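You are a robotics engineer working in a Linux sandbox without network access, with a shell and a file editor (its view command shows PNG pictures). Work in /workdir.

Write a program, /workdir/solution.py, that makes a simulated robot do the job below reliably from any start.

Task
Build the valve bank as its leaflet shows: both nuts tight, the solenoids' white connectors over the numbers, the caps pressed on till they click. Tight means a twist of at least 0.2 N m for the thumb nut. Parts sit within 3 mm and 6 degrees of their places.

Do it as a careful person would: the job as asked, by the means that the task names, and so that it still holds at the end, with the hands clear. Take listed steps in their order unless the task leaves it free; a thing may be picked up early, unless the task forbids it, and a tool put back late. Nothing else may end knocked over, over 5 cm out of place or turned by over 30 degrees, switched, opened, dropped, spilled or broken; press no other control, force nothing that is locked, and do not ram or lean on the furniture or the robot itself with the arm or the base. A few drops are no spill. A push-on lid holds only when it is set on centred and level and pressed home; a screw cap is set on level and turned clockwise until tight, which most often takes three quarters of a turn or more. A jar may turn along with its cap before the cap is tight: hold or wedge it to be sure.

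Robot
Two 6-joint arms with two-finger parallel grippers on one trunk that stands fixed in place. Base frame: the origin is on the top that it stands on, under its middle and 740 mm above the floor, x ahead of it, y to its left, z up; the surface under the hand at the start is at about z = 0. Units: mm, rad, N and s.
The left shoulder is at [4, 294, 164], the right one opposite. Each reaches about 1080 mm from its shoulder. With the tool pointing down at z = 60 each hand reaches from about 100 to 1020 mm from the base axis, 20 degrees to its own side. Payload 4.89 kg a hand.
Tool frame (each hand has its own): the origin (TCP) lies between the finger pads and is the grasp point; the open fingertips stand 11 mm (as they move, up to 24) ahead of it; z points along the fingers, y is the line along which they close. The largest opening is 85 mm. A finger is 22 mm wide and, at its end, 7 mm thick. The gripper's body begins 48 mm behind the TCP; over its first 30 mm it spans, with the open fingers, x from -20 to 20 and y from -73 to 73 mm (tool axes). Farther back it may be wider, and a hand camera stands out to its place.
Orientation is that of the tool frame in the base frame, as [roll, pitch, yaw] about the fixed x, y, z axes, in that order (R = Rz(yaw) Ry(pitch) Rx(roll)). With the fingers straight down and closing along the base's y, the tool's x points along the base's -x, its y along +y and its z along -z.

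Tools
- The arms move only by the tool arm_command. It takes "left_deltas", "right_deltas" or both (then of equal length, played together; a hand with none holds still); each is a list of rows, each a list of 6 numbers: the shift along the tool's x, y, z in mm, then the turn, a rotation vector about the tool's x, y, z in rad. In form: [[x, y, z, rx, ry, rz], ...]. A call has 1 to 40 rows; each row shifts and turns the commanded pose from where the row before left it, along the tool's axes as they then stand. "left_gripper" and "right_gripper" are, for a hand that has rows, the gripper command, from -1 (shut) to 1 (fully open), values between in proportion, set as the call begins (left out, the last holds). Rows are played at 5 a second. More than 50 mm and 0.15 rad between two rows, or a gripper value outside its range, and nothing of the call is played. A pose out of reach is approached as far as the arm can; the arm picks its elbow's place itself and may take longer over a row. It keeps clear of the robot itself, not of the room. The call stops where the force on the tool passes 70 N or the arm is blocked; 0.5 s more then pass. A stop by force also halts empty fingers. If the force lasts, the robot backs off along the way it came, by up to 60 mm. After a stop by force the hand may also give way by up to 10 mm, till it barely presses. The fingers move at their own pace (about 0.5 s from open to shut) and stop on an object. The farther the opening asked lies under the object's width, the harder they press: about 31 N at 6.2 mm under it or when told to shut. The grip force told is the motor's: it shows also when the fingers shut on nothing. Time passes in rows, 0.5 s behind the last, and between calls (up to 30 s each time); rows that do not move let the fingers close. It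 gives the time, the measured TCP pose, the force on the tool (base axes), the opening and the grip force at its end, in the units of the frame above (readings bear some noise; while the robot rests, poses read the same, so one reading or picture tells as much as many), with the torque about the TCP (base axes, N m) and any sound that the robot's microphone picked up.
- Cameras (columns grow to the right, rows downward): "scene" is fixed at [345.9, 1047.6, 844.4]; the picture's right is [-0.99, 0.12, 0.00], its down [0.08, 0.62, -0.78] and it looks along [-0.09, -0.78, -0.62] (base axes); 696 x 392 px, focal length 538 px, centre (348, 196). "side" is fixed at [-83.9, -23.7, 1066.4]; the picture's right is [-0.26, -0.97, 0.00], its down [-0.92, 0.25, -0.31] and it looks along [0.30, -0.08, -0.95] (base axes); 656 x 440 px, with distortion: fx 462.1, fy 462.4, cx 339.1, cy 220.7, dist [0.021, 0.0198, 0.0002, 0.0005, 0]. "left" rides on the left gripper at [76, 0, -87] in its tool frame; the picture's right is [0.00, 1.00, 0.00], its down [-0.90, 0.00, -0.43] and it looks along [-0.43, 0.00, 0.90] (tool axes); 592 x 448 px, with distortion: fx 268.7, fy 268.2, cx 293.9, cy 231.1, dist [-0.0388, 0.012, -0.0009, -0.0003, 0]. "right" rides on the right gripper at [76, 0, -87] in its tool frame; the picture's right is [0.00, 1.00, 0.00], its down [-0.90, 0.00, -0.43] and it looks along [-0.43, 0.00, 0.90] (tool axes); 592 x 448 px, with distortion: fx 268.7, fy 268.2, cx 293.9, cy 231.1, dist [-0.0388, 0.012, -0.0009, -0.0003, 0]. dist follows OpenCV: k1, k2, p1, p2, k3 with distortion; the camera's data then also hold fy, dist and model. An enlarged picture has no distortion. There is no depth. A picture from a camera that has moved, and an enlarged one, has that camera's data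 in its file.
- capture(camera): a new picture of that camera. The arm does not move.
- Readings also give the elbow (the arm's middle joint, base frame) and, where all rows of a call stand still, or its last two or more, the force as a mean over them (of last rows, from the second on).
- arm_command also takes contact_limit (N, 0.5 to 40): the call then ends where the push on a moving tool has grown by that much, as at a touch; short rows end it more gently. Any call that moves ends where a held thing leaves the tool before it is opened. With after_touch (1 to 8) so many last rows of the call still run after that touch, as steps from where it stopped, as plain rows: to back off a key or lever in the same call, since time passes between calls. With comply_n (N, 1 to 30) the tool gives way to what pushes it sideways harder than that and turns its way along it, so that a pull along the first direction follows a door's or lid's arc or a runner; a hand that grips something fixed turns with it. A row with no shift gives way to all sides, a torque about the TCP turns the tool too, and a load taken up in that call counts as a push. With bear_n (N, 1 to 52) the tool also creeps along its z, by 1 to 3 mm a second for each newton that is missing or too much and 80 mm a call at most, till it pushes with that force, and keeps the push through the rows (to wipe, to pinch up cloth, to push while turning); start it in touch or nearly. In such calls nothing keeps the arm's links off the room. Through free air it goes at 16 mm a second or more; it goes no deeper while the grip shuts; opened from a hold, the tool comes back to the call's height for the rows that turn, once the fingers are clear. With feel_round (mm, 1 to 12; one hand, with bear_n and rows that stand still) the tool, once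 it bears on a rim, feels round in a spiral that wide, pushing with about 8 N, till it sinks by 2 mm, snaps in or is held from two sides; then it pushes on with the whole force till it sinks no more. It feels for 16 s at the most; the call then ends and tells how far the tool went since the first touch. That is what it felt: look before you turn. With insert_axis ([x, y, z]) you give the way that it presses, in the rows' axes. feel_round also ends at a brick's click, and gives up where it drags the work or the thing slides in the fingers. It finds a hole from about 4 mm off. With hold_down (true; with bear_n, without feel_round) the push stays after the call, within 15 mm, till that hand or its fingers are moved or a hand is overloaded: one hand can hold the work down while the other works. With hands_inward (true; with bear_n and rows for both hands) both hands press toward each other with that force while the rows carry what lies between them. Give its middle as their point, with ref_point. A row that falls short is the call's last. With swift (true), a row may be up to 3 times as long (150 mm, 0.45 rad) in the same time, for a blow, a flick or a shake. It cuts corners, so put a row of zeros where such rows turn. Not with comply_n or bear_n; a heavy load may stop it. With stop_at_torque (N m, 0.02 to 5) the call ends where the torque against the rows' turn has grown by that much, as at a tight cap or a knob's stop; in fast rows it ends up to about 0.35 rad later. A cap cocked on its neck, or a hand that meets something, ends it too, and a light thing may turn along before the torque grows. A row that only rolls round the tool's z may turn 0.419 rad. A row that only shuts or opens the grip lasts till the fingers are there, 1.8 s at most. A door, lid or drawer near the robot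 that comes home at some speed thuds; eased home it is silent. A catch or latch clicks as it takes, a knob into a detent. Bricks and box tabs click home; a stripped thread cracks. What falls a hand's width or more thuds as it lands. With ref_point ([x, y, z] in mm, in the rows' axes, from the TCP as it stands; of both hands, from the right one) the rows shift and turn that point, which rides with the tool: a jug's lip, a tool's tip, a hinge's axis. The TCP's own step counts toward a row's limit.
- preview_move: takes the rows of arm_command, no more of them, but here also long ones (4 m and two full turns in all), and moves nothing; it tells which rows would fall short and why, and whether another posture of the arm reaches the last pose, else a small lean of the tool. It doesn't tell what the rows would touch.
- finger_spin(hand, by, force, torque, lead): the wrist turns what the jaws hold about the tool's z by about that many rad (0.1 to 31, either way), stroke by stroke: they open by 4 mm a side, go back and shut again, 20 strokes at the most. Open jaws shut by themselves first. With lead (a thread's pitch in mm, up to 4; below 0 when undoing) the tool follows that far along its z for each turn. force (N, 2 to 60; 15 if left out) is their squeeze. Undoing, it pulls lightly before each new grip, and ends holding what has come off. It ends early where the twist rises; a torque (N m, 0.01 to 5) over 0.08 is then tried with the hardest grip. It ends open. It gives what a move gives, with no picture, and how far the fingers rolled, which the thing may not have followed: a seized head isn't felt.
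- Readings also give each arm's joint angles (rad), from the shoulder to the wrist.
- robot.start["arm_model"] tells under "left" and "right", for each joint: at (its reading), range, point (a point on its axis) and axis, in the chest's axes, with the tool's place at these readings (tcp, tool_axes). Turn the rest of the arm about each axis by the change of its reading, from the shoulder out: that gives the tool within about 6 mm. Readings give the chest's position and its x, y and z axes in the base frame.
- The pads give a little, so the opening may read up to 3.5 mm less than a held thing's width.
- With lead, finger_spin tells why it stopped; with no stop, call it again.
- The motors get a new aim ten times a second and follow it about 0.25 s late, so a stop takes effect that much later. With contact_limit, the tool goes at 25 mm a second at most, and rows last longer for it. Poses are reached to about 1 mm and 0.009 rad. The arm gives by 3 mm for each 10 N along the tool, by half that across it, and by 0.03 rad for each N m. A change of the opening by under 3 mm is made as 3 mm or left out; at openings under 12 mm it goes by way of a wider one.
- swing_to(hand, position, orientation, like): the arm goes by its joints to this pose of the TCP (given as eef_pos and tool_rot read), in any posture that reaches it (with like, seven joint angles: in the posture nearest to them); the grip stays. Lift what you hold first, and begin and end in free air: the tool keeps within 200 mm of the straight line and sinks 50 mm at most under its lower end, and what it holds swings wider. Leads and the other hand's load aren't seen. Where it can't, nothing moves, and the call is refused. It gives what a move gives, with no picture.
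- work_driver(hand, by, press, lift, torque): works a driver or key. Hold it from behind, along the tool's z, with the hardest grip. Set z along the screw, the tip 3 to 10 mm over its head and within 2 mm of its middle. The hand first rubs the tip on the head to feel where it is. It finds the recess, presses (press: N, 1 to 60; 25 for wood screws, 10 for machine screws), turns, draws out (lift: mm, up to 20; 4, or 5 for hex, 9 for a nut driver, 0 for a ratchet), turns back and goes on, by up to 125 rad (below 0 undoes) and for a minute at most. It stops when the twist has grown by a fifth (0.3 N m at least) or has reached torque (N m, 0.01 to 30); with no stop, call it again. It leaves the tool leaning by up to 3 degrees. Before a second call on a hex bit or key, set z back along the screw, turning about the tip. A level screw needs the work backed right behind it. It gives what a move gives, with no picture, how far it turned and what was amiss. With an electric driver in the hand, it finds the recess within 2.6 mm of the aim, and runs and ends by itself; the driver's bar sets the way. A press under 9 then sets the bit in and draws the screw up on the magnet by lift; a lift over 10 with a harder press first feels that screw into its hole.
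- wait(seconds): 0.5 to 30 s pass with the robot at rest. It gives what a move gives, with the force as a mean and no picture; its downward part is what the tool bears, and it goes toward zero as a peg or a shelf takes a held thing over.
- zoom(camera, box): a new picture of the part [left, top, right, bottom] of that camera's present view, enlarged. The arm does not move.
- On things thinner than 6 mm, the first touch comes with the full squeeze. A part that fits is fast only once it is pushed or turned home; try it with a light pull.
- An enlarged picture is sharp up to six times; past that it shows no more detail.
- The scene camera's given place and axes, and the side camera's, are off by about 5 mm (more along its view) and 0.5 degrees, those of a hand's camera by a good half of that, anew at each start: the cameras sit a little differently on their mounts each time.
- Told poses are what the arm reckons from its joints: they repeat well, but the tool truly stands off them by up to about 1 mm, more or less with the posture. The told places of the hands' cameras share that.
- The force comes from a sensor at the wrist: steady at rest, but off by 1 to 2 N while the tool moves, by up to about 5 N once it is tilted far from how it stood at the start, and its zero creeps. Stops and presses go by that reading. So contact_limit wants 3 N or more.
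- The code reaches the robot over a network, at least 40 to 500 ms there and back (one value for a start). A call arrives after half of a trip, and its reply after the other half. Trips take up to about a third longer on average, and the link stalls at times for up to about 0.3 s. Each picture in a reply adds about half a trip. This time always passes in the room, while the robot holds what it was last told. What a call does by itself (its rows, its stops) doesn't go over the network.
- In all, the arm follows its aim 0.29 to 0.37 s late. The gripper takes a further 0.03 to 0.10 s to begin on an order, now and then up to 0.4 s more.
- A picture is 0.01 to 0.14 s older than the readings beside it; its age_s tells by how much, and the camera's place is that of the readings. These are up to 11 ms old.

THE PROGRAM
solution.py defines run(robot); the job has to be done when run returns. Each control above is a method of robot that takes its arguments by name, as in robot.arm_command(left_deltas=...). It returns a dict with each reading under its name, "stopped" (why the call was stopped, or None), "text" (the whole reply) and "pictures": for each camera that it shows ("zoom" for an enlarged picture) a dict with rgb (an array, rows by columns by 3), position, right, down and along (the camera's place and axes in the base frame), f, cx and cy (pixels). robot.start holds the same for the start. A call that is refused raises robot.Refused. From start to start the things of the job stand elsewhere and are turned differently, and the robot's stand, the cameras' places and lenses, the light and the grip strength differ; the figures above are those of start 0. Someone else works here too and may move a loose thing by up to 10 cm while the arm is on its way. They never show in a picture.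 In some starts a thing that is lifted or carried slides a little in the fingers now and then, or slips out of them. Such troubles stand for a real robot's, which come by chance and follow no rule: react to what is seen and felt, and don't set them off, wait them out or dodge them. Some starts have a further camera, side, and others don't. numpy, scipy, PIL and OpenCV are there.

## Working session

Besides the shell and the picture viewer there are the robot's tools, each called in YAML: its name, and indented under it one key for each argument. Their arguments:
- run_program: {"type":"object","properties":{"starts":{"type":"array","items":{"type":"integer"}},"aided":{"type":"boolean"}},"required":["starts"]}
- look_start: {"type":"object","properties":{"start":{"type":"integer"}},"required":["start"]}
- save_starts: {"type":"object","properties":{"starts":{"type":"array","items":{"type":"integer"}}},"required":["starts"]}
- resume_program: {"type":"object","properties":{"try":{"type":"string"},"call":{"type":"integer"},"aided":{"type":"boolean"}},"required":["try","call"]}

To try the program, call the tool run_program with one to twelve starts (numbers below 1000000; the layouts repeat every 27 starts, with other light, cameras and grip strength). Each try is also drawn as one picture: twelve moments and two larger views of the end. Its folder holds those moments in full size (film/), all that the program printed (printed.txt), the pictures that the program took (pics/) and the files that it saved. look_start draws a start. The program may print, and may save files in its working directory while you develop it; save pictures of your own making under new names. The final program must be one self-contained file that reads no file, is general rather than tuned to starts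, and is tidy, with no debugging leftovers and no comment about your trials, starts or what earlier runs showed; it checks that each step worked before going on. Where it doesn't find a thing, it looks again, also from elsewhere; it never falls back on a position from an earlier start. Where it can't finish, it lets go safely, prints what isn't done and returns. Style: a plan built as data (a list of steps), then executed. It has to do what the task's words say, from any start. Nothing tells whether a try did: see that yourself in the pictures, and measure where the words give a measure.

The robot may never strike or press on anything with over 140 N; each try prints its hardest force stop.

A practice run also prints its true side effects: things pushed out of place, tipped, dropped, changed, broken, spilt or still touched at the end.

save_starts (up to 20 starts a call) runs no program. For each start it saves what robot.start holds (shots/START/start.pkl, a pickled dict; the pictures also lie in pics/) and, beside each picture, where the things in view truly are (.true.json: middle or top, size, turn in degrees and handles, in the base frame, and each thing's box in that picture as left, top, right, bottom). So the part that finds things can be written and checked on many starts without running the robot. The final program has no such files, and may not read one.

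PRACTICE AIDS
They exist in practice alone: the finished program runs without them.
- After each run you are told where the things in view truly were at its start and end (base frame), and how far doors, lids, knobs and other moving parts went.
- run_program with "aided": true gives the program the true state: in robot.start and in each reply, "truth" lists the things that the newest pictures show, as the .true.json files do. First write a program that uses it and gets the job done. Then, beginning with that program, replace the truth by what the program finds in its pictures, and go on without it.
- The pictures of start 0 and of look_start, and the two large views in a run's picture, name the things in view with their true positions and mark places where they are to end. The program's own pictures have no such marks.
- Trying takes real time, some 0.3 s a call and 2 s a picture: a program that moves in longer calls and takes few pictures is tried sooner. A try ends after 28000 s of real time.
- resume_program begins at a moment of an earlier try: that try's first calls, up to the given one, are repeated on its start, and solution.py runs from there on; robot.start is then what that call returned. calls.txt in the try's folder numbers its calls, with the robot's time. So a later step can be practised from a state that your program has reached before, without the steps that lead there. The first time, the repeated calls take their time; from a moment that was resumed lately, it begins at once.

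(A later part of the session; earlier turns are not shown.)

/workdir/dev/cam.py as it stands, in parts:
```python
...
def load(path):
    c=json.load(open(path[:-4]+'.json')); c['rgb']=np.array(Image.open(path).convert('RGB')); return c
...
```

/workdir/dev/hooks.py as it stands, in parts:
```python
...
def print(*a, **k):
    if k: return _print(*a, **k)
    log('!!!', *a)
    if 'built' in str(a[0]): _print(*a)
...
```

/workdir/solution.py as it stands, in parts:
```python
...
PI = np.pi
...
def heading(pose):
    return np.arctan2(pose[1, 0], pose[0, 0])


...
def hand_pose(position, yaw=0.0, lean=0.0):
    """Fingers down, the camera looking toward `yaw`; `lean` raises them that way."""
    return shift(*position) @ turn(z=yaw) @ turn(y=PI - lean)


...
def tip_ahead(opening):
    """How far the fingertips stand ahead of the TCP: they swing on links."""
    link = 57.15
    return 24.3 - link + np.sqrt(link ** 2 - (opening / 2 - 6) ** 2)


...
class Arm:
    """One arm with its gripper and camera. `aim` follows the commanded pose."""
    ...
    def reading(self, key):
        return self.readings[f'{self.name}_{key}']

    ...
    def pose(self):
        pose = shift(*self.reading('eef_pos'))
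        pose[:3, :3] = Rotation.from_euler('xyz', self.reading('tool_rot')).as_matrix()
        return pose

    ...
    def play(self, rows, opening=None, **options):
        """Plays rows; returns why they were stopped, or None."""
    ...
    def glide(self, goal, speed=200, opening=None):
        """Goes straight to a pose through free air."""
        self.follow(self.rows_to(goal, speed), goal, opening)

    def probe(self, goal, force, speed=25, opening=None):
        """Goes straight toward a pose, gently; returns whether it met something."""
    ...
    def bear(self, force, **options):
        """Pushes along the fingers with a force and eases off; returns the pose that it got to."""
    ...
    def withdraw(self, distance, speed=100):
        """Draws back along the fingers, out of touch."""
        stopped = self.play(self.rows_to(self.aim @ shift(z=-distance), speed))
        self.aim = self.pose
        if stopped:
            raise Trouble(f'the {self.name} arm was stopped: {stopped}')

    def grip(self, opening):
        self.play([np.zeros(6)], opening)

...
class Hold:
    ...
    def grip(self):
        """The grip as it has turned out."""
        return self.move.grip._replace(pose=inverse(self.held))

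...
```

```bash
cd /workdir; sed -n '/cap onto station 1/,/cap onto station 2/p' runs/023_start6/log.txt | cut -c1-200; tail -5 runs/023_start1/calls.txt; ls runs/023_start1 | grep -v pkl; cat runs/023_start1/printed.txt | head -20; python3 - <<'EOF'
import json,glob
f=sorted(glob.glob('/workdir/shots/1/pics/*.true.json'))[0]
d=json.load(open(f)); T=d['things'] if isinstance(d,dict) else d
print(d.keys() if isinstance(d,dict) else '')
for t in T[:6]: print(t)
EOF
```

```text
 1176 [462] === DONE cap onto station 1 t 732.0
 1182 id 81 brass [ 175. -360.] -> ('cap', array([ 175. , -361.1,    7.5]), 0, 0, 1.24)
 1186 [468] near082 left cap w 19 lean 0.00  [ 175.4 -361.2   -0. ] fit [ 0.4 -0.1] s 0.98 dz -1.1 true [ 0.6 -0.8  0.5] -46.0 0
 1187 !!! cap onto station 2: the left arm fell 15 mm short
510 790.8 s zoom
511 791.3 s preview_move
512 793.7 s arm_command
513 796.8 s arm_command
514 798.8 s arm_command
calls.txt
film
film.png
log.txt
pics
printed.txt
solution.py
The valve bank is built.
dict_keys(['time_s', 'things'])
{'name': 'valve cartridge', 'centre': [306.0, 152.0, 39.0], 'size': [28.0, 28.0, 77.0], 'yaw': -131.0, 'tilt': 0, 'foot_top_z': [0.0, 77.0]}
{'name': 'valve cartridge', 'centre': [164.0, 65.0, 39.0], 'size': [28.0, 28.0, 77.0], 'yaw': 115.0, 'tilt': 0, 'foot_top_z': [0.0, 77.0]}
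{'name': 'valve cartridge', 'centre': [241.0, 301.0, 39.0], 'size': [28.0, 28.0, 77.0], 'yaw': 60.0, 'tilt': 0, 'foot_top_z': [0.0, 77.0]}
{'name': 'clamp bar', 'centre': [120.0, 229.0, 18.0], 'size': [232.0, 36.0, 8.0], 'yaw': -55.0, 'tilt': 0, 'foot_top_z': [14.0, 22.0]}
{'name': 'red solenoid', 'centre': [247.0, -360.0, 16.0], 'size': [30.0, 46.0, 32.0], 'yaw': 145.0, 'tilt': 0, 'foot_top_z': [0.0, 32.0]}
{'name': 'black solenoid', 'centre': [373.0, -222.0, 16.0], 'size': [30.0, 46.0, 32.0], 'yaw': 93.0, 'tilt': 0, 'foot_top_z': [0.0, 32.0], 'box': [-12, 29, -4, 55]}
```

```bash
cd /workdir; grep -n -A22 'near082' runs/023_start6/log.txt | cut -c1-200 | tail -32; cat > tmp/x1.py <<'EOF'
np.set_printoptions(suppress=True, precision=2, linewidth=200)
LOG = open('log.txt', 'a', buffering=1)
def log(*a): print(*a, file=LOG)
def st(a): return f"tcp {a.pose[:3,3]} F {a.reading('wrist_force')} Tz {a.reading('ft_torque')[2]} w {a.opening} {a.readings.get('heard') or ''} {(a.readings['stopped'] or '')[:60]}"
def tr(robot, word, y):
    t = robot.capture(camera='left')['truth']; t = t['things'] if isinstance(t, dict) else t
    return [(x['centre'], x['yaw']) for x in t if word in x['name'] and abs(x['centre'][1] - y) < 20]
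def run(robot):
    arm = Arm(robot, 'left'); X, Y = 254.0, -2.8
    hd = heading(arm.aim) + PI
    for n, y in ((3, Y - 52), (2, Y), (1, Y + 52)):
        arm.glide(hand_pose((X, y, 160), hd), opening=0 if n == 3 else 32)
        log('cap', n, tr(robot, 'cap', y))
        if n == 3:
            arm.probe(hand_pose((X, y, 125), hd), 5, 15)
            for f in (26, 36, 50):
                p = arm.bear(f); log('  press', f, p[2, 3] - tip_ahead(0), st(arm), arm.heard[-2:])
            arm.withdraw(25); arm.grip(32); log('  ', tr(robot, 'cap', y))
        arm.glide(hand_pose((X, y, 94 + tip_ahead(19)), hd), 30); arm.grip(0); log('  gripped', st(arm))
        for k in range(8):
            s = arm.play([[0, 0, -1, 0, 0, 0], [0]*6]); log('  pull', k, st(arm))
            if s or arm.push < -16: break
        arm.grip(32); arm.aim = arm.pose; log('  open', st(arm)); arm.withdraw(45); log('  after', tr(robot, 'cap', y))
    for y in (Y + 100, Y - 100):
        arm.glide(hand_pose((X, y, 160), PI / 2 + .3), opening=35)
        log('nut', tr(robot, 'nut', y))
        arm.probe(hand_pose((X, y, 64.2 + tip_ahead(25)), PI / 2 + .3), 6); arm.grip(0); log('  gripped', st(arm))
        for k in range(20):
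            arm.play([[0, 0, 0, 0, 0, .03], [0]*6]); log('  turn', k, st(arm), tr(robot, 'nut', y) if k % 2 else '')
        arm.grip(35); arm.withdraw(70); log('  after', tr(robot, 'nut', y))
EOF
cat src/[a-f]_*.py tmp/x1.py > solution.py
```

```text
164: 1186 [468] near082 left cap w 19 lean 0.00  [ 175.4 -361.2   -0. ] fit [ 0.4 -0.1] s 0.98 dz -1.1 true [ 0.6 -0.8  0.5] -46.0 0
165- 1187 !!! cap onto station 2: the left arm fell 15 mm short
166- 1194 id 83 brass [ 177. -362.] -> ('cap', array([ 175.9, -362.4,    7.5]), 0, 0, 1.25)
167- 1201 id 84 brass [ 176. -362.] -> ('cap', array([ 175.2, -361.7,    7.5]), 0, 0, 1.22)
168- 1206 [480] near085 left cap w 19 lean 0.00  [ 175.7 -361.6   -0. ] fit [0.5 0.1] s 0.97 dz -1.1 true [ 0.3 -0.4  0.5] -46.0 0
169- 1212 !!! cap onto station 2: the fingers missed the cap
170- 1220 id 86 brass [ 176. -362.] -> ('cap', array([ 175.6, -362.8,    7.5]), 0, 0, 1.25)
171- 1236 id 87 brass [ 378. -536.] -> ('cap', array([ 378.3, -535.3,    7.5]), 0, 0, 1.24)
172- 1242 [500] near088 right cap w 19 lean 0.00  [ 378.  -535.2   -0. ] fit [-0.3  0.1] s 1.00 dz -0.6 true [ 1.  -0.8  0.5] 39.0 0
173- 1253 [506] gripped089 w 18.9 g 35.8 fit [-1.3  0.7] s 0.95 off [-1.1  1.4  0. ] slide [-0.6  0.9] -0.1 s 0.95 true [ 1.3 -1.5  0.5] 39.0 1
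174- 1270 [511] gauge090 w 18.9 still 1.00 of 23 med 0.03 slide [-0.3  0.2] -0.7 s 0.90 true [ 1.3 -1.1  1. ] 54.0 1
175- 1272 [512] manifold091 [ 253.4  -103.13   -0.  ] [-0.11 -0.35 -0.  ] s 0.83 151
176- 1275 [514]    left 17.0 tcp [ 254.9 -104.2  135.9] F [-0.1, 0.1, 0.1] Tz 0.02 w 18.9 g 36.0 q5 -0.92
177- 1279   [515] stopped in row 5 (right hand): the force on the tool changed by as much as was asked; the commanded pose now lies on the row's line, as far along as t 
178- 1288 [517]    left -0.2 tcp [ 254.1 -103.3  119. ] F [-1.1, 1.1, 5.4] Tz 0.01 w 18.9 g 35.8 q5 -0.92
179- 1299   [522] stopped in row 5 (right hand): the force on the tool changed by as much as was asked; the commanded pose now lies on the row's line, as far along as t snap
180- 1307 [524]    press 26 107.0778342754278 tcp [ 254.  -102.1  132. ] F [0.0, 1.1, 8.7] Tz 0.0 w 0.0 g 26.3 q5 -0.91
181- 1313 [528] confirm092 [0.05 0.31 1.78] yaw 0.0 s 0.98 58 true [0.6 0.1 1.5] 55.0 0
182- 1313 [528] === DONE cap onto station 2 t 816.0
183- 1338 id 93 brass [ 176. -360.] -> ('cap', array([ 175.5, -361.1,    7.5]), 0, 0, 1.24)
184- 1343 [537] near094 left cap w 19 lean 0.00  [ 175.2 -361.6   -0. ] fit [-0.3 -0.5] s 0.97 dz -0.9 true [ 0.8 -0.4  0.5] -46.0 0
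185- 1344 !!! cap onto station 3: the left arm fell 19 mm short
186- 1354 id 95 brass [ 177. -362.] -> ('cap', array([ 175.9, -362.3,    7.5]), 0, 0, 1.25)
```

resume_program:
  try: "023_start1"
  call: 510
  aided: true

```text
start 1: the program crashed; ended at 867 s after 54 calls; force stops 0; side effects: none; picture: runs/027_start1/film.png
truly, at the start (base frame, mm): valve cartridge middle [306.0, 152.0, 39.0], turned -131.0 degrees; valve cartridge middle [164.0, 65.0, 39.0], turned 115.0 degrees; valve cartridge middle [241.0, 301.0, 39.0], turned 60.0 degrees; clamp bar middle [120.0, 229.0, 18.0], turned -55.0 degrees; red solenoid middle [247.0, -360.0, 16.0], turned 145.0 degrees; black solenoid middle [373.0, -222.0, 16.0], turned 93.0 degrees; green solenoid middle [344.0, -342.0, 16.0], turned -1.0 degrees; thumb nut middle [177.0, -242.0, 9.0], turned 35.0 degrees; thumb nut middle [296.0, -298.0, 9.0], turned 72.0 degrees; solenoid cap middle [378.0, -14.0, 8.0], turned -47.0 degrees; solenoid cap middle [324.0, -84.0, 8.0], turned 132.0 degrees; solenoid cap middle [394.0, -77.0, 8.0], turned -168.0 degrees; valve bank leaflet middle [528.0, -3.0, 133.0], turned -90.0 degrees; stock carton middle [599.0, -320.0, 50.0], turned -90.0 degrees; stock carton middle [599.0, 314.0, 45.0], turned -91.0 degrees; cartridge rack middle [327.0, 297.0, 10.0], turned -90.0 degrees
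truly, at the end (base frame, mm): valve cartridge middle [254.0, -55.0, 61.0], turned -130.0 degrees; valve cartridge middle [254.0, -3.0, 61.0], turned 145.0 degrees; valve cartridge middle [254.0, 49.0, 61.0], turned -61.0 degrees; clamp bar middle [254.0, -4.0, 54.0], turned -90.0 degrees; red solenoid middle [248.0, 48.0, 74.0], turned -90.0 degrees; black solenoid middle [248.0, -2.0, 74.0], turned -90.0 degrees; green solenoid middle [248.0, -55.0, 74.0], turned -90.0 degrees; thumb nut middle [254.0, -103.0, 67.0], turned 172.0 degrees; thumb nut middle [254.0, 97.0, 67.0], turned 104.0 degrees; solenoid cap middle [254.0, 49.0, 99.0], turned -47.0 degrees; solenoid cap middle [254.0, -55.0, 100.0], turned -139.0 degrees; solenoid cap middle [254.0, -3.0, 100.0], turned 147.0 degrees; bar rest middle [120.0, 229.0, 7.0], turned -55.0 degrees; cartridge rack middle [327.0, 297.0, 10.0], turned -90.0 degrees; valve bank leaflet middle [528.0, -3.0, 133.0], turned -90.0 degrees; stock carton middle [599.0, 314.0, 45.0], turned -91.0 degrees
Traceback (most recent call last):
  File "solution.py", line 816, in run
    arm.glide(hand_pose((X, y, 160), PI / 2 + .3), opening=35)
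    ~~~~~~~~~^^^^^^^^^^^^^^^^^^^^^^^^^^^^^^^^^^^^^^^^^^^^^^^^^
  File "solution.py", line 700, in glide
    self.follow(self.rows_to(goal, speed), goal, opening)
    ~~~~~~~~~~~^^^^^^^^^^^^^^^^^^^^^^^^^^^^^^^^^^^^^^^^^^
  File "solution.py", line 689, in follow
    raise Trouble(f'the {self.name} arm fell {norm(off[:3]):.0f} mm short')
<run_path>.Trouble: the left arm fell 12 mm short
```

```bash
cd /workdir; cat runs/027_start1/log.txt
```

```text
cap 3 [([254.0, -55.0, 100.0], -138.0)]
  press 26 106.86584277664657 tcp [254.  -55.4 131.8] F [-1.0, 2.9, 11.2] Tz 0.0 w 0.0   ['None', 'None']
  press 36 106.42084711776035 tcp [254.2 -55.7 131.7] F [-0.8, 3.0, 12.3] Tz -0.01 w 0.0   ['None', 'None']
  press 50 105.9578942371105 tcp [254.3 -55.7 131.7] F [-1.2, 3.6, 16.7] Tz 0.02 w 0.0   ['None', 'None']
   [([254.0, -55.0, 100.0], -138.0)]
  gripped tcp [253.8 -55.4 118.2] F [-0.6, 0.8, 0.8] Tz -0.01 w 18.6  
  pull 0 tcp [253.8 -55.3 118.2] F [1.2, 0.4, -2.9] Tz -0.01 w 18.6  
  pull 1 tcp [253.8 -55.3 118.2] F [2.0, 0.0, -6.9] Tz -0.01 w 18.6  
  pull 2 tcp [253.8 -55.3 118.2] F [1.1, 0.9, -9.0] Tz 0.0 w 18.6  
  pull 3 tcp [253.7 -55.3 118.2] F [1.4, 0.5, -12.3] Tz -0.01 w 18.6  
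  pull 4 tcp [254.3 -54.9 122. ] F [1.4, -0.4, 0.4] Tz 0.0 w 18.6 pop 
  pull 5 tcp [254.3 -54.8 123.6] F [0.9, 0.7, -0.4] Tz -0.03 w 18.6  
  pull 6 tcp [254.2 -54.8 124.7] F [0.8, 0.7, 0.0] Tz -0.02 w 18.6  
  pull 7 tcp [254.1 -55.1 126. ] F [1.0, 1.0, -0.1] Tz -0.02 w 18.6  
  open tcp [254.1 -55.1 125.9] F [0.8, 1.1, -0.3] Tz -0.02 w 31.9  
  after [([254.0, -55.0, 100.0], -139.0)]
cap 2 [([254.0, -3.0, 100.0], 147.0)]
  gripped tcp [254.   -2.9 117.8] F [-1.8, 0.5, 0.8] Tz -0.03 w 18.2  
  pull 0 tcp [254.   -2.9 117.8] F [1.3, 0.2, -2.4] Tz -0.02 w 18.2  
  pull 1 tcp [254.   -2.9 117.8] F [1.4, 0.4, -5.9] Tz -0.02 w 18.2  
  pull 2 tcp [254.   -2.9 117.8] F [1.4, 0.3, -9.4] Tz -0.02 w 18.2  
  pull 3 tcp [254.   -2.9 117.8] F [1.7, -0.1, -12.4] Tz -0.02 w 18.2  
  pull 4 tcp [254.   -2.9 117.9] F [1.6, 0.0, -15.9] Tz -0.01 w 18.2  
  pull 5 tcp [254.5  -3.1 123.6] F [0.9, 1.1, 0.0] Tz -0.01 w 18.2 pop 
  pull 6 tcp [254.2  -3.1 124.6] F [0.9, 0.8, -0.5] Tz -0.02 w 18.2  
  pull 7 tcp [254.5  -3.1 125.7] F [0.7, 0.6, -0.3] Tz -0.01 w 18.2  
  open tcp [254.5  -3.  125.6] F [0.7, 0.6, -0.2] Tz -0.01 w 31.9  
  after [([254.0, -3.0, 100.0], 147.0)]
cap 1 [([254.0, 49.0, 99.0], -47.0)]
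  gripped tcp [254.1  49.1 117.2] F [2.7, 0.8, 0.5] Tz 0.01 w 18.6  
  pull 0 tcp [254.2  49.1 117.2] F [1.4, -0.1, -3.3] Tz -0.01 w 18.6  
  pull 1 tcp [254.2  49.1 117.3] F [1.4, -0.1, -7.1] Tz 0.0 w 18.6  
  pull 2 tcp [254.2  49.1 117.3] F [1.4, -0.1, -10.3] Tz 0.0 w 18.6  
  pull 3 tcp [254.2  49.1 117.3] F [1.5, -0.3, -13.7] Tz 0.0 w 18.6  
  pull 4 tcp [254.1  49.1 117.3] F [1.8, -0.4, -16.6] Tz -0.01 w 18.6  
  open tcp [254.1  49.3 115.9] F [0.9, 0.7, -0.1] Tz -0.01 w 31.9  
  after [([254.0, 49.0, 99.0], -47.0)]
```

```bash
cd /workdir; sed -i 's/for n, y in ((3, Y - 52), (2, Y), (1, Y + 52)):/for n, y in ():/; s#PI / 2 + .3#-PI / 2 + .3#g' tmp/x1.py; cat src/[a-f]_*.py tmp/x1.py > solution.py
```

```text
(no output)
```

resume_program:
  try: "023_start1"
  call: 510
  aided: true

```text
start 1: the program ran to its end; ended at 869 s after 75 calls; force stops 0; side effects: none; picture: runs/028_start1/film.png
truly, at the start (base frame, mm): valve cartridge middle [306.0, 152.0, 39.0], turned -131.0 degrees; valve cartridge middle [164.0, 65.0, 39.0], turned 115.0 degrees; valve cartridge middle [241.0, 301.0, 39.0], turned 60.0 degrees; clamp bar middle [120.0, 229.0, 18.0], turned -55.0 degrees; red solenoid middle [247.0, -360.0, 16.0], turned 145.0 degrees; black solenoid middle [373.0, -222.0, 16.0], turned 93.0 degrees; green solenoid middle [344.0, -342.0, 16.0], turned -1.0 degrees; thumb nut middle [177.0, -242.0, 9.0], turned 35.0 degrees; thumb nut middle [296.0, -298.0, 9.0], turned 72.0 degrees; solenoid cap middle [378.0, -14.0, 8.0], turned -47.0 degrees; solenoid cap middle [324.0, -84.0, 8.0], turned 132.0 degrees; solenoid cap middle [394.0, -77.0, 8.0], turned -168.0 degrees; valve bank leaflet middle [528.0, -3.0, 133.0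], turned -90.0 degrees; stock carton middle [599.0, -320.0, 50.0], turned -90.0 degrees; stock carton middle [599.0, 314.0, 45.0], turned -91.0 degrees; cartridge rack middle [327.0, 297.0, 10.0], turned -90.0 degrees
truly, at the end (base frame, mm): clamp bar middle [254.0, -4.0, 54.0], turned -90.0 degrees; red solenoid middle [248.0, 48.0, 74.0], turned -90.0 degrees; black solenoid middle [248.0, -2.0, 74.0], turned -90.0 degrees; green solenoid middle [248.0, -55.0, 74.0], turned -90.0 degrees; thumb nut middle [254.0, -103.0, 67.0], turned 170.0 degrees; thumb nut middle [254.0, 97.0, 67.0], turned 102.0 degrees; solenoid cap middle [254.0, 49.0, 99.0], turned -47.0 degrees; solenoid cap middle [254.0, -55.0, 100.0], turned -138.0 degrees; solenoid cap middle [254.0, -3.0, 100.0], turned 147.0 degrees; valve bank leaflet middle [528.0, -3.0, 133.0], turned -90.0 degrees; bar rest middle [120.0, 229.0, 7.0], turned -55.0 degrees; stock carton middle [599.0, -320.0, 50.0], turned -90.0 degrees; cartridge rack middle [327.0, 297.0, 10.0], turned -90.0 degrees
```

```bash
cd /workdir; cat runs/028_start1/log.txt
```

```text
nut [([254.0, 97.0, 67.0], 103.0)]
  gripped tcp [254.1  96.5  87.2] F [-1.1, 0.3, 1.4] Tz 0.04 w 25.1  
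  turn 0 tcp [254.1  96.4  87.2] F [-0.3, 0.0, 0.5] Tz 0.16 w 25.1   
  turn 1 tcp [254.   96.4  87.2] F [1.0, 1.0, 0.2] Tz 0.15 w 25.1   [([254.0, 97.0, 67.0], 103.0)]
  turn 2 tcp [254.   96.4  87.2] F [0.5, 1.0, 0.6] Tz 0.1 w 25.1   
  turn 3 tcp [254.   96.4  87.2] F [0.4, 1.3, 0.4] Tz 0.09 w 25.1   [([254.0, 97.0, 67.0], 103.0)]
  turn 4 tcp [253.9  96.5  87.3] F [0.7, 0.3, 0.4] Tz 0.09 w 25.1   
  turn 5 tcp [253.9  96.5  87.3] F [1.1, 0.9, 0.3] Tz 0.1 w 25.1   [([254.0, 97.0, 67.0], 103.0)]
  turn 6 tcp [253.9  96.5  87.3] F [0.9, 0.3, 0.4] Tz 0.08 w 25.1   
  turn 7 tcp [253.9  96.5  87.2] F [0.6, 0.7, 0.8] Tz 0.03 w 24.7   [([254.0, 97.0, 67.0], 103.0)]
  turn 8 tcp [253.8  96.5  87.2] F [0.2, 0.5, 0.2] Tz 0.0 w 24.7   
  turn 9 tcp [253.9  96.4  87.2] F [1.0, 0.5, 0.1] Tz 0.07 w 24.7   [([254.0, 97.0, 67.0], 103.0)]
  turn 10 tcp [253.9  96.6  87.2] F [-0.1, 1.0, 0.4] Tz 0.17 w 24.3   
  turn 11 tcp [253.9  96.6  87.2] F [-0.1, 1.4, 0.6] Tz 0.21 w 24.7   [([254.0, 97.0, 67.0], 103.0)]
  turn 12 tcp [253.9  96.7  87.2] F [0.7, 0.1, -0.2] Tz 0.28 w 24.7   
  turn 13 tcp [253.9  96.7  87.2] F [0.2, 1.4, 1.0] Tz 0.24 w 24.7   [([254.0, 97.0, 67.0], 103.0)]
  turn 14 tcp [253.8  96.7  87.2] F [1.5, 0.3, 0.2] Tz 0.21 w 24.7   
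  turn 15 tcp [253.8  96.7  87.2] F [1.8, 0.2, 0.1] Tz 0.19 w 25.1   [([254.0, 97.0, 67.0], 102.0)]
  turn 16 tcp [253.8  96.7  87.2] F [0.9, 0.3, 0.4] Tz 0.2 w 25.1   
  turn 17 tcp [253.8  96.8  87.2] F [0.2, 1.0, 0.6] Tz 0.18 w 25.1   [([254.0, 97.0, 67.0], 102.0)]
  turn 18 tcp [253.8  96.8  87.1] F [0.7, 0.5, 0.6] Tz 0.14 w 25.1   
  turn 19 tcp [253.8  96.8  87.1] F [0.5, 0.8, 1.3] Tz 0.16 w 25.1   [([254.0, 97.0, 67.0], 102.0)]
  after [([254.0, 97.0, 67.0], 102.0)]
nut [([254.0, -103.0, 67.0], 172.0)]
  gripped tcp [ 253.7 -102.7   87.8] F [3.0, 1.3, 0.5] Tz -0.01 w 25.1  
  turn 0 tcp [ 253.7 -102.7   87.8] F [1.5, 1.4, 0.8] Tz 0.08 w 25.1   
  turn 1 tcp [ 253.7 -102.7   87.7] F [1.2, 0.7, 0.5] Tz 0.05 w 25.1   [([254.0, -103.0, 67.0], 172.0)]
  turn 2 tcp [ 253.7 -102.7   87.7] F [1.0, 1.0, -0.1] Tz -0.01 w 24.7   
  turn 3 tcp [ 253.7 -102.7   87.7] F [1.1, 1.7, 0.7] Tz 0.05 w 24.7   [([254.0, -103.0, 67.0], 172.0)]
  turn 4 tcp [ 253.7 -102.7   87.7] F [1.0, 0.5, 0.2] Tz 0.1 w 24.7   
  turn 5 tcp [ 253.8 -102.6   87.7] F [0.5, 0.6, 0.4] Tz 0.17 w 24.3   [([254.0, -103.0, 67.0], 172.0)]
  turn 6 tcp [ 253.8 -102.6   87.7] F [1.3, 0.2, 0.2] Tz 0.2 w 24.7   
  turn 7 tcp [ 253.8 -102.7   87.7] F [0.9, 0.2, 0.3] Tz 0.24 w 24.7   [([254.0, -103.0, 67.0], 171.0)]
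  turn 8 tcp [ 253.8 -102.6   87.7] F [1.0, 0.2, 0.1] Tz 0.23 w 24.7   
  turn 9 tcp [ 253.8 -102.6   87.7] F [0.4, 1.4, 1.2] Tz 0.2 w 24.7   [([254.0, -103.0, 67.0], 171.0)]
  turn 10 tcp [ 253.8 -102.6   87.7] F [1.0, 1.0, 0.8] Tz 0.18 w 25.1   
  turn 11 tcp [ 253.8 -102.6   87.6] F [0.5, 1.1, 0.7] Tz 0.17 w 25.1   [([254.0, -103.0, 67.0], 170.0)]
  turn 12 tcp [ 253.8 -102.6   87.6] F [1.2, 0.4, 0.2] Tz 0.17 w 25.1   
  turn 13 tcp [ 253.8 -102.5   87.6] F [0.1, 1.0, 1.0] Tz 0.18 w 25.1   [([254.0, -103.0, 67.0], 170.0)]
  turn 14 tcp [ 253.8 -102.5   87.6] F [1.2, 0.5, 0.3] Tz 0.16 w 25.1   
  turn 15 tcp [ 253.8 -102.5   87.6] F [1.5, 0.7, 0.7] Tz 0.14 w 25.1   [([254.0, -103.0, 67.0], 170.0)]
  turn 16 tcp [ 253.8 -102.8   87.6] F [1.0, 0.6, 0.3] Tz 0.12 w 25.1   
  turn 17 tcp [ 253.8 -102.7   87.6] F [1.2, 1.0, 0.0] Tz 0.12 w 25.1   [([254.0, -103.0, 67.0], 170.0)]
  turn 18 tcp [ 253.8 -102.7   87.6] F [1.2, 0.4, 0.1] Tz 0.1 w 25.1   
  turn 19 tcp [ 253.8 -102.7   87.5] F [0.5, 0.8, 0.6] Tz 0.04 w 25.1   [([254.0, -103.0, 67.0], 170.0)]
  after [([254.0, -103.0, 67.0], 170.0)]
```

```bash
cd /workdir; python3 - <<'EOF'
s=open('tmp/x1.py').read()
i=s.index("    for y in (Y + 100, Y - 100):")
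s=s[:i]+'''    for y in (Y - 100,):
        arm.glide(hand_pose((X, y, 160), -PI / 2 - .6), opening=35)
        log('nut', tr(robot, 'nut', y))
        arm.probe(hand_pose((X, y, 64.2 + tip_ahead(25)), -PI / 2 - .6), 6); arm.grip(0); log('  gripped', st(arm))
        for k in range(10):
            arm.play([[0, 0, 0, 0, 0, -.12], [0]*6]); log('  undo', k, st(arm), tr(robot, 'nut', y))
        for k in range(34):
            arm.play([[0, 0, 0, 0, 0, .04], [0]*6]); log('  turn', k, st(arm), tr(robot, 'nut', y))
        arm.grip(35); arm.withdraw(70); log('  after', tr(robot, 'nut', y))
'''
open('tmp/x1.py','w').write(s)
EOF
cat src/[a-f]_*.py tmp/x1.py > solution.py
```

```text
(no output)
```

resume_program:
  try: "023_start1"
  call: 510
  aided: true

```text
start 1: the program ran to its end; ended at 871 s after 96 calls; force stops 0; side effects: none; picture: runs/029_start1/film.png
truly, at the start (base frame, mm): valve cartridge middle [306.0, 152.0, 39.0], turned -131.0 degrees; valve cartridge middle [164.0, 65.0, 39.0], turned 115.0 degrees; valve cartridge middle [241.0, 301.0, 39.0], turned 60.0 degrees; clamp bar middle [120.0, 229.0, 18.0], turned -55.0 degrees; red solenoid middle [247.0, -360.0, 16.0], turned 145.0 degrees; black solenoid middle [373.0, -222.0, 16.0], turned 93.0 degrees; green solenoid middle [344.0, -342.0, 16.0], turned -1.0 degrees; thumb nut middle [177.0, -242.0, 9.0], turned 35.0 degrees; thumb nut middle [296.0, -298.0, 9.0], turned 72.0 degrees; solenoid cap middle [378.0, -14.0, 8.0], turned -47.0 degrees; solenoid cap middle [324.0, -84.0, 8.0], turned 132.0 degrees; solenoid cap middle [394.0, -77.0, 8.0], turned -168.0 degrees; valve bank leaflet middle [528.0, -3.0, 133.0], turned -90.0 degrees; stock carton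 middle [599.0, -320.0, 50.0], turned -90.0 degrees; stock carton middle [599.0, 314.0, 45.0], turned -91.0 degrees; cartridge rack middle [327.0, 297.0, 10.0], turned -90.0 degrees
truly, at the end (base frame, mm): clamp bar middle [254.0, -4.0, 54.0], turned -90.0 degrees; red solenoid middle [248.0, 48.0, 74.0], turned -90.0 degrees; black solenoid middle [248.0, -2.0, 74.0], turned -90.0 degrees; green solenoid middle [248.0, -55.0, 74.0], turned -90.0 degrees; thumb nut middle [254.0, -103.0, 67.0], turned 177.0 degrees; thumb nut middle [254.0, 97.0, 67.0], turned 104.0 degrees; solenoid cap middle [254.0, 49.0, 99.0], turned -47.0 degrees; solenoid cap middle [254.0, -55.0, 100.0], turned -138.0 degrees; solenoid cap middle [254.0, -3.0, 100.0], turned 147.0 degrees; valve bank leaflet middle [528.0, -3.0, 133.0], turned -90.0 degrees; bar rest middle [120.0, 229.0, 7.0], turned -55.0 degrees; stock carton middle [599.0, -320.0, 50.0], turned -90.0 degrees; cartridge rack middle [327.0, 297.0, 10.0], turned -90.0 degrees
```

```bash
cd /workdir; cat runs/029_start1/log.txt | sed 's/tcp.*Tz/Tz/'
```

```text
nut [([254.0, -103.0, 67.0], 172.0)]
  gripped Tz 0.0 w 25.1  
  undo 0 Tz 0.01 w 24.7   [([254.0, -103.0, 67.0], 172.0)]
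  undo 1 Tz -0.21 w 24.7   [([254.0, -103.0, 67.0], 172.0)]
  undo 2 Tz -0.19 w 24.7   [([254.0, -103.0, 67.0], 179.0)]
  undo 3 Tz -0.19 w 24.7   [([254.0, -103.0, 67.0], -175.0)]
  undo 4 Tz -0.19 w 24.7   [([254.0, -103.0, 67.0], -168.0)]
  undo 5 Tz -0.16 w 24.7   [([254.0, -103.0, 67.0], -161.0)]
  undo 6 Tz -0.11 w 24.7   [([254.0, -103.0, 67.0], -154.0)]
  undo 7 Tz -0.1 w 24.7   [([254.0, -103.0, 67.0], -147.0)]
  undo 8 Tz -0.12 w 24.7   [([254.0, -103.0, 67.0], -140.0)]
  undo 9 Tz -0.08 w 24.7   [([254.0, -103.0, 67.0], -133.0)]
  turn 0 Tz 0.09 w 24.3   [([254.0, -103.0, 67.0], -134.0)]
  turn 1 Tz 0.09 w 24.3   [([254.0, -103.0, 67.0], -136.0)]
  turn 2 Tz 0.11 w 24.3   [([254.0, -103.0, 67.0], -138.0)]
  turn 3 Tz 0.13 w 24.3   [([254.0, -103.0, 67.0], -140.0)]
  turn 4 Tz 0.11 w 24.3   [([254.0, -103.0, 67.0], -142.0)]
  turn 5 Tz 0.14 w 24.3   [([254.0, -103.0, 67.0], -144.0)]
  turn 6 Tz 0.13 w 24.3   [([254.0, -103.0, 67.0], -146.0)]
  turn 7 Tz 0.12 w 24.3   [([254.0, -103.0, 67.0], -148.0)]
  turn 8 Tz 0.14 w 24.3   [([254.0, -103.0, 67.0], -150.0)]
  turn 9 Tz 0.09 w 24.3   [([254.0, -103.0, 67.0], -152.0)]
  turn 10 Tz 0.16 w 24.3   [([254.0, -103.0, 67.0], -154.0)]
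  turn 11 Tz 0.18 w 24.3   [([254.0, -103.0, 67.0], -157.0)]
  turn 12 Tz 0.18 w 24.7   [([254.0, -103.0, 67.0], -159.0)]
  turn 13 Tz 0.15 w 24.7   [([254.0, -103.0, 67.0], -161.0)]
  turn 14 Tz 0.17 w 24.7   [([254.0, -103.0, 67.0], -163.0)]
  turn 15 Tz 0.16 w 24.7   [([254.0, -103.0, 67.0], -165.0)]
  turn 16 Tz 0.17 w 24.7   [([254.0, -103.0, 67.0], -167.0)]
  turn 17 Tz 0.17 w 24.7   [([254.0, -103.0, 67.0], -169.0)]
  turn 18 Tz 0.2 w 24.7   [([254.0, -103.0, 67.0], -172.0)]
  turn 19 Tz 0.19 w 24.7   [([254.0, -103.0, 67.0], -174.0)]
  turn 20 Tz 0.2 w 24.7   [([254.0, -103.0, 67.0], -176.0)]
  turn 21 Tz 0.22 w 24.7   [([254.0, -103.0, 67.0], -178.0)]
  turn 22 Tz 0.21 w 24.7   [([254.0, -103.0, 67.0], -180.0)]
  turn 23 Tz 0.24 w 24.7   [([254.0, -103.0, 67.0], 178.0)]
  turn 24 Tz 0.21 w 24.7   [([254.0, -103.0, 67.0], 178.0)]
  turn 25 Tz 0.16 w 25.1   [([254.0, -103.0, 67.0], 178.0)]
  turn 26 Tz 0.15 w 25.1   [([254.0, -103.0, 67.0], 177.0)]
  turn 27 Tz 0.16 w 25.1   [([254.0, -103.0, 67.0], 177.0)]
  turn 28 Tz 0.16 w 25.1   [([254.0, -103.0, 67.0], 177.0)]
  turn 29 Tz 0.1 w 25.1   [([254.0, -103.0, 67.0], 177.0)]
  turn 30 Tz 0.1 w 25.1   [([254.0, -103.0, 67.0], 177.0)]
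  turn 31 Tz 0.06 w 25.1   [([254.0, -103.0, 67.0], 177.0)]
  turn 32 Tz 0.05 w 25.1   [([254.0, -103.0, 67.0], 177.0)]
  turn 33 Tz 0.02 w 24.7   [([254.0, -103.0, 67.0], 177.0)]
  after [([254.0, -103.0, 67.0], 177.0)]
```

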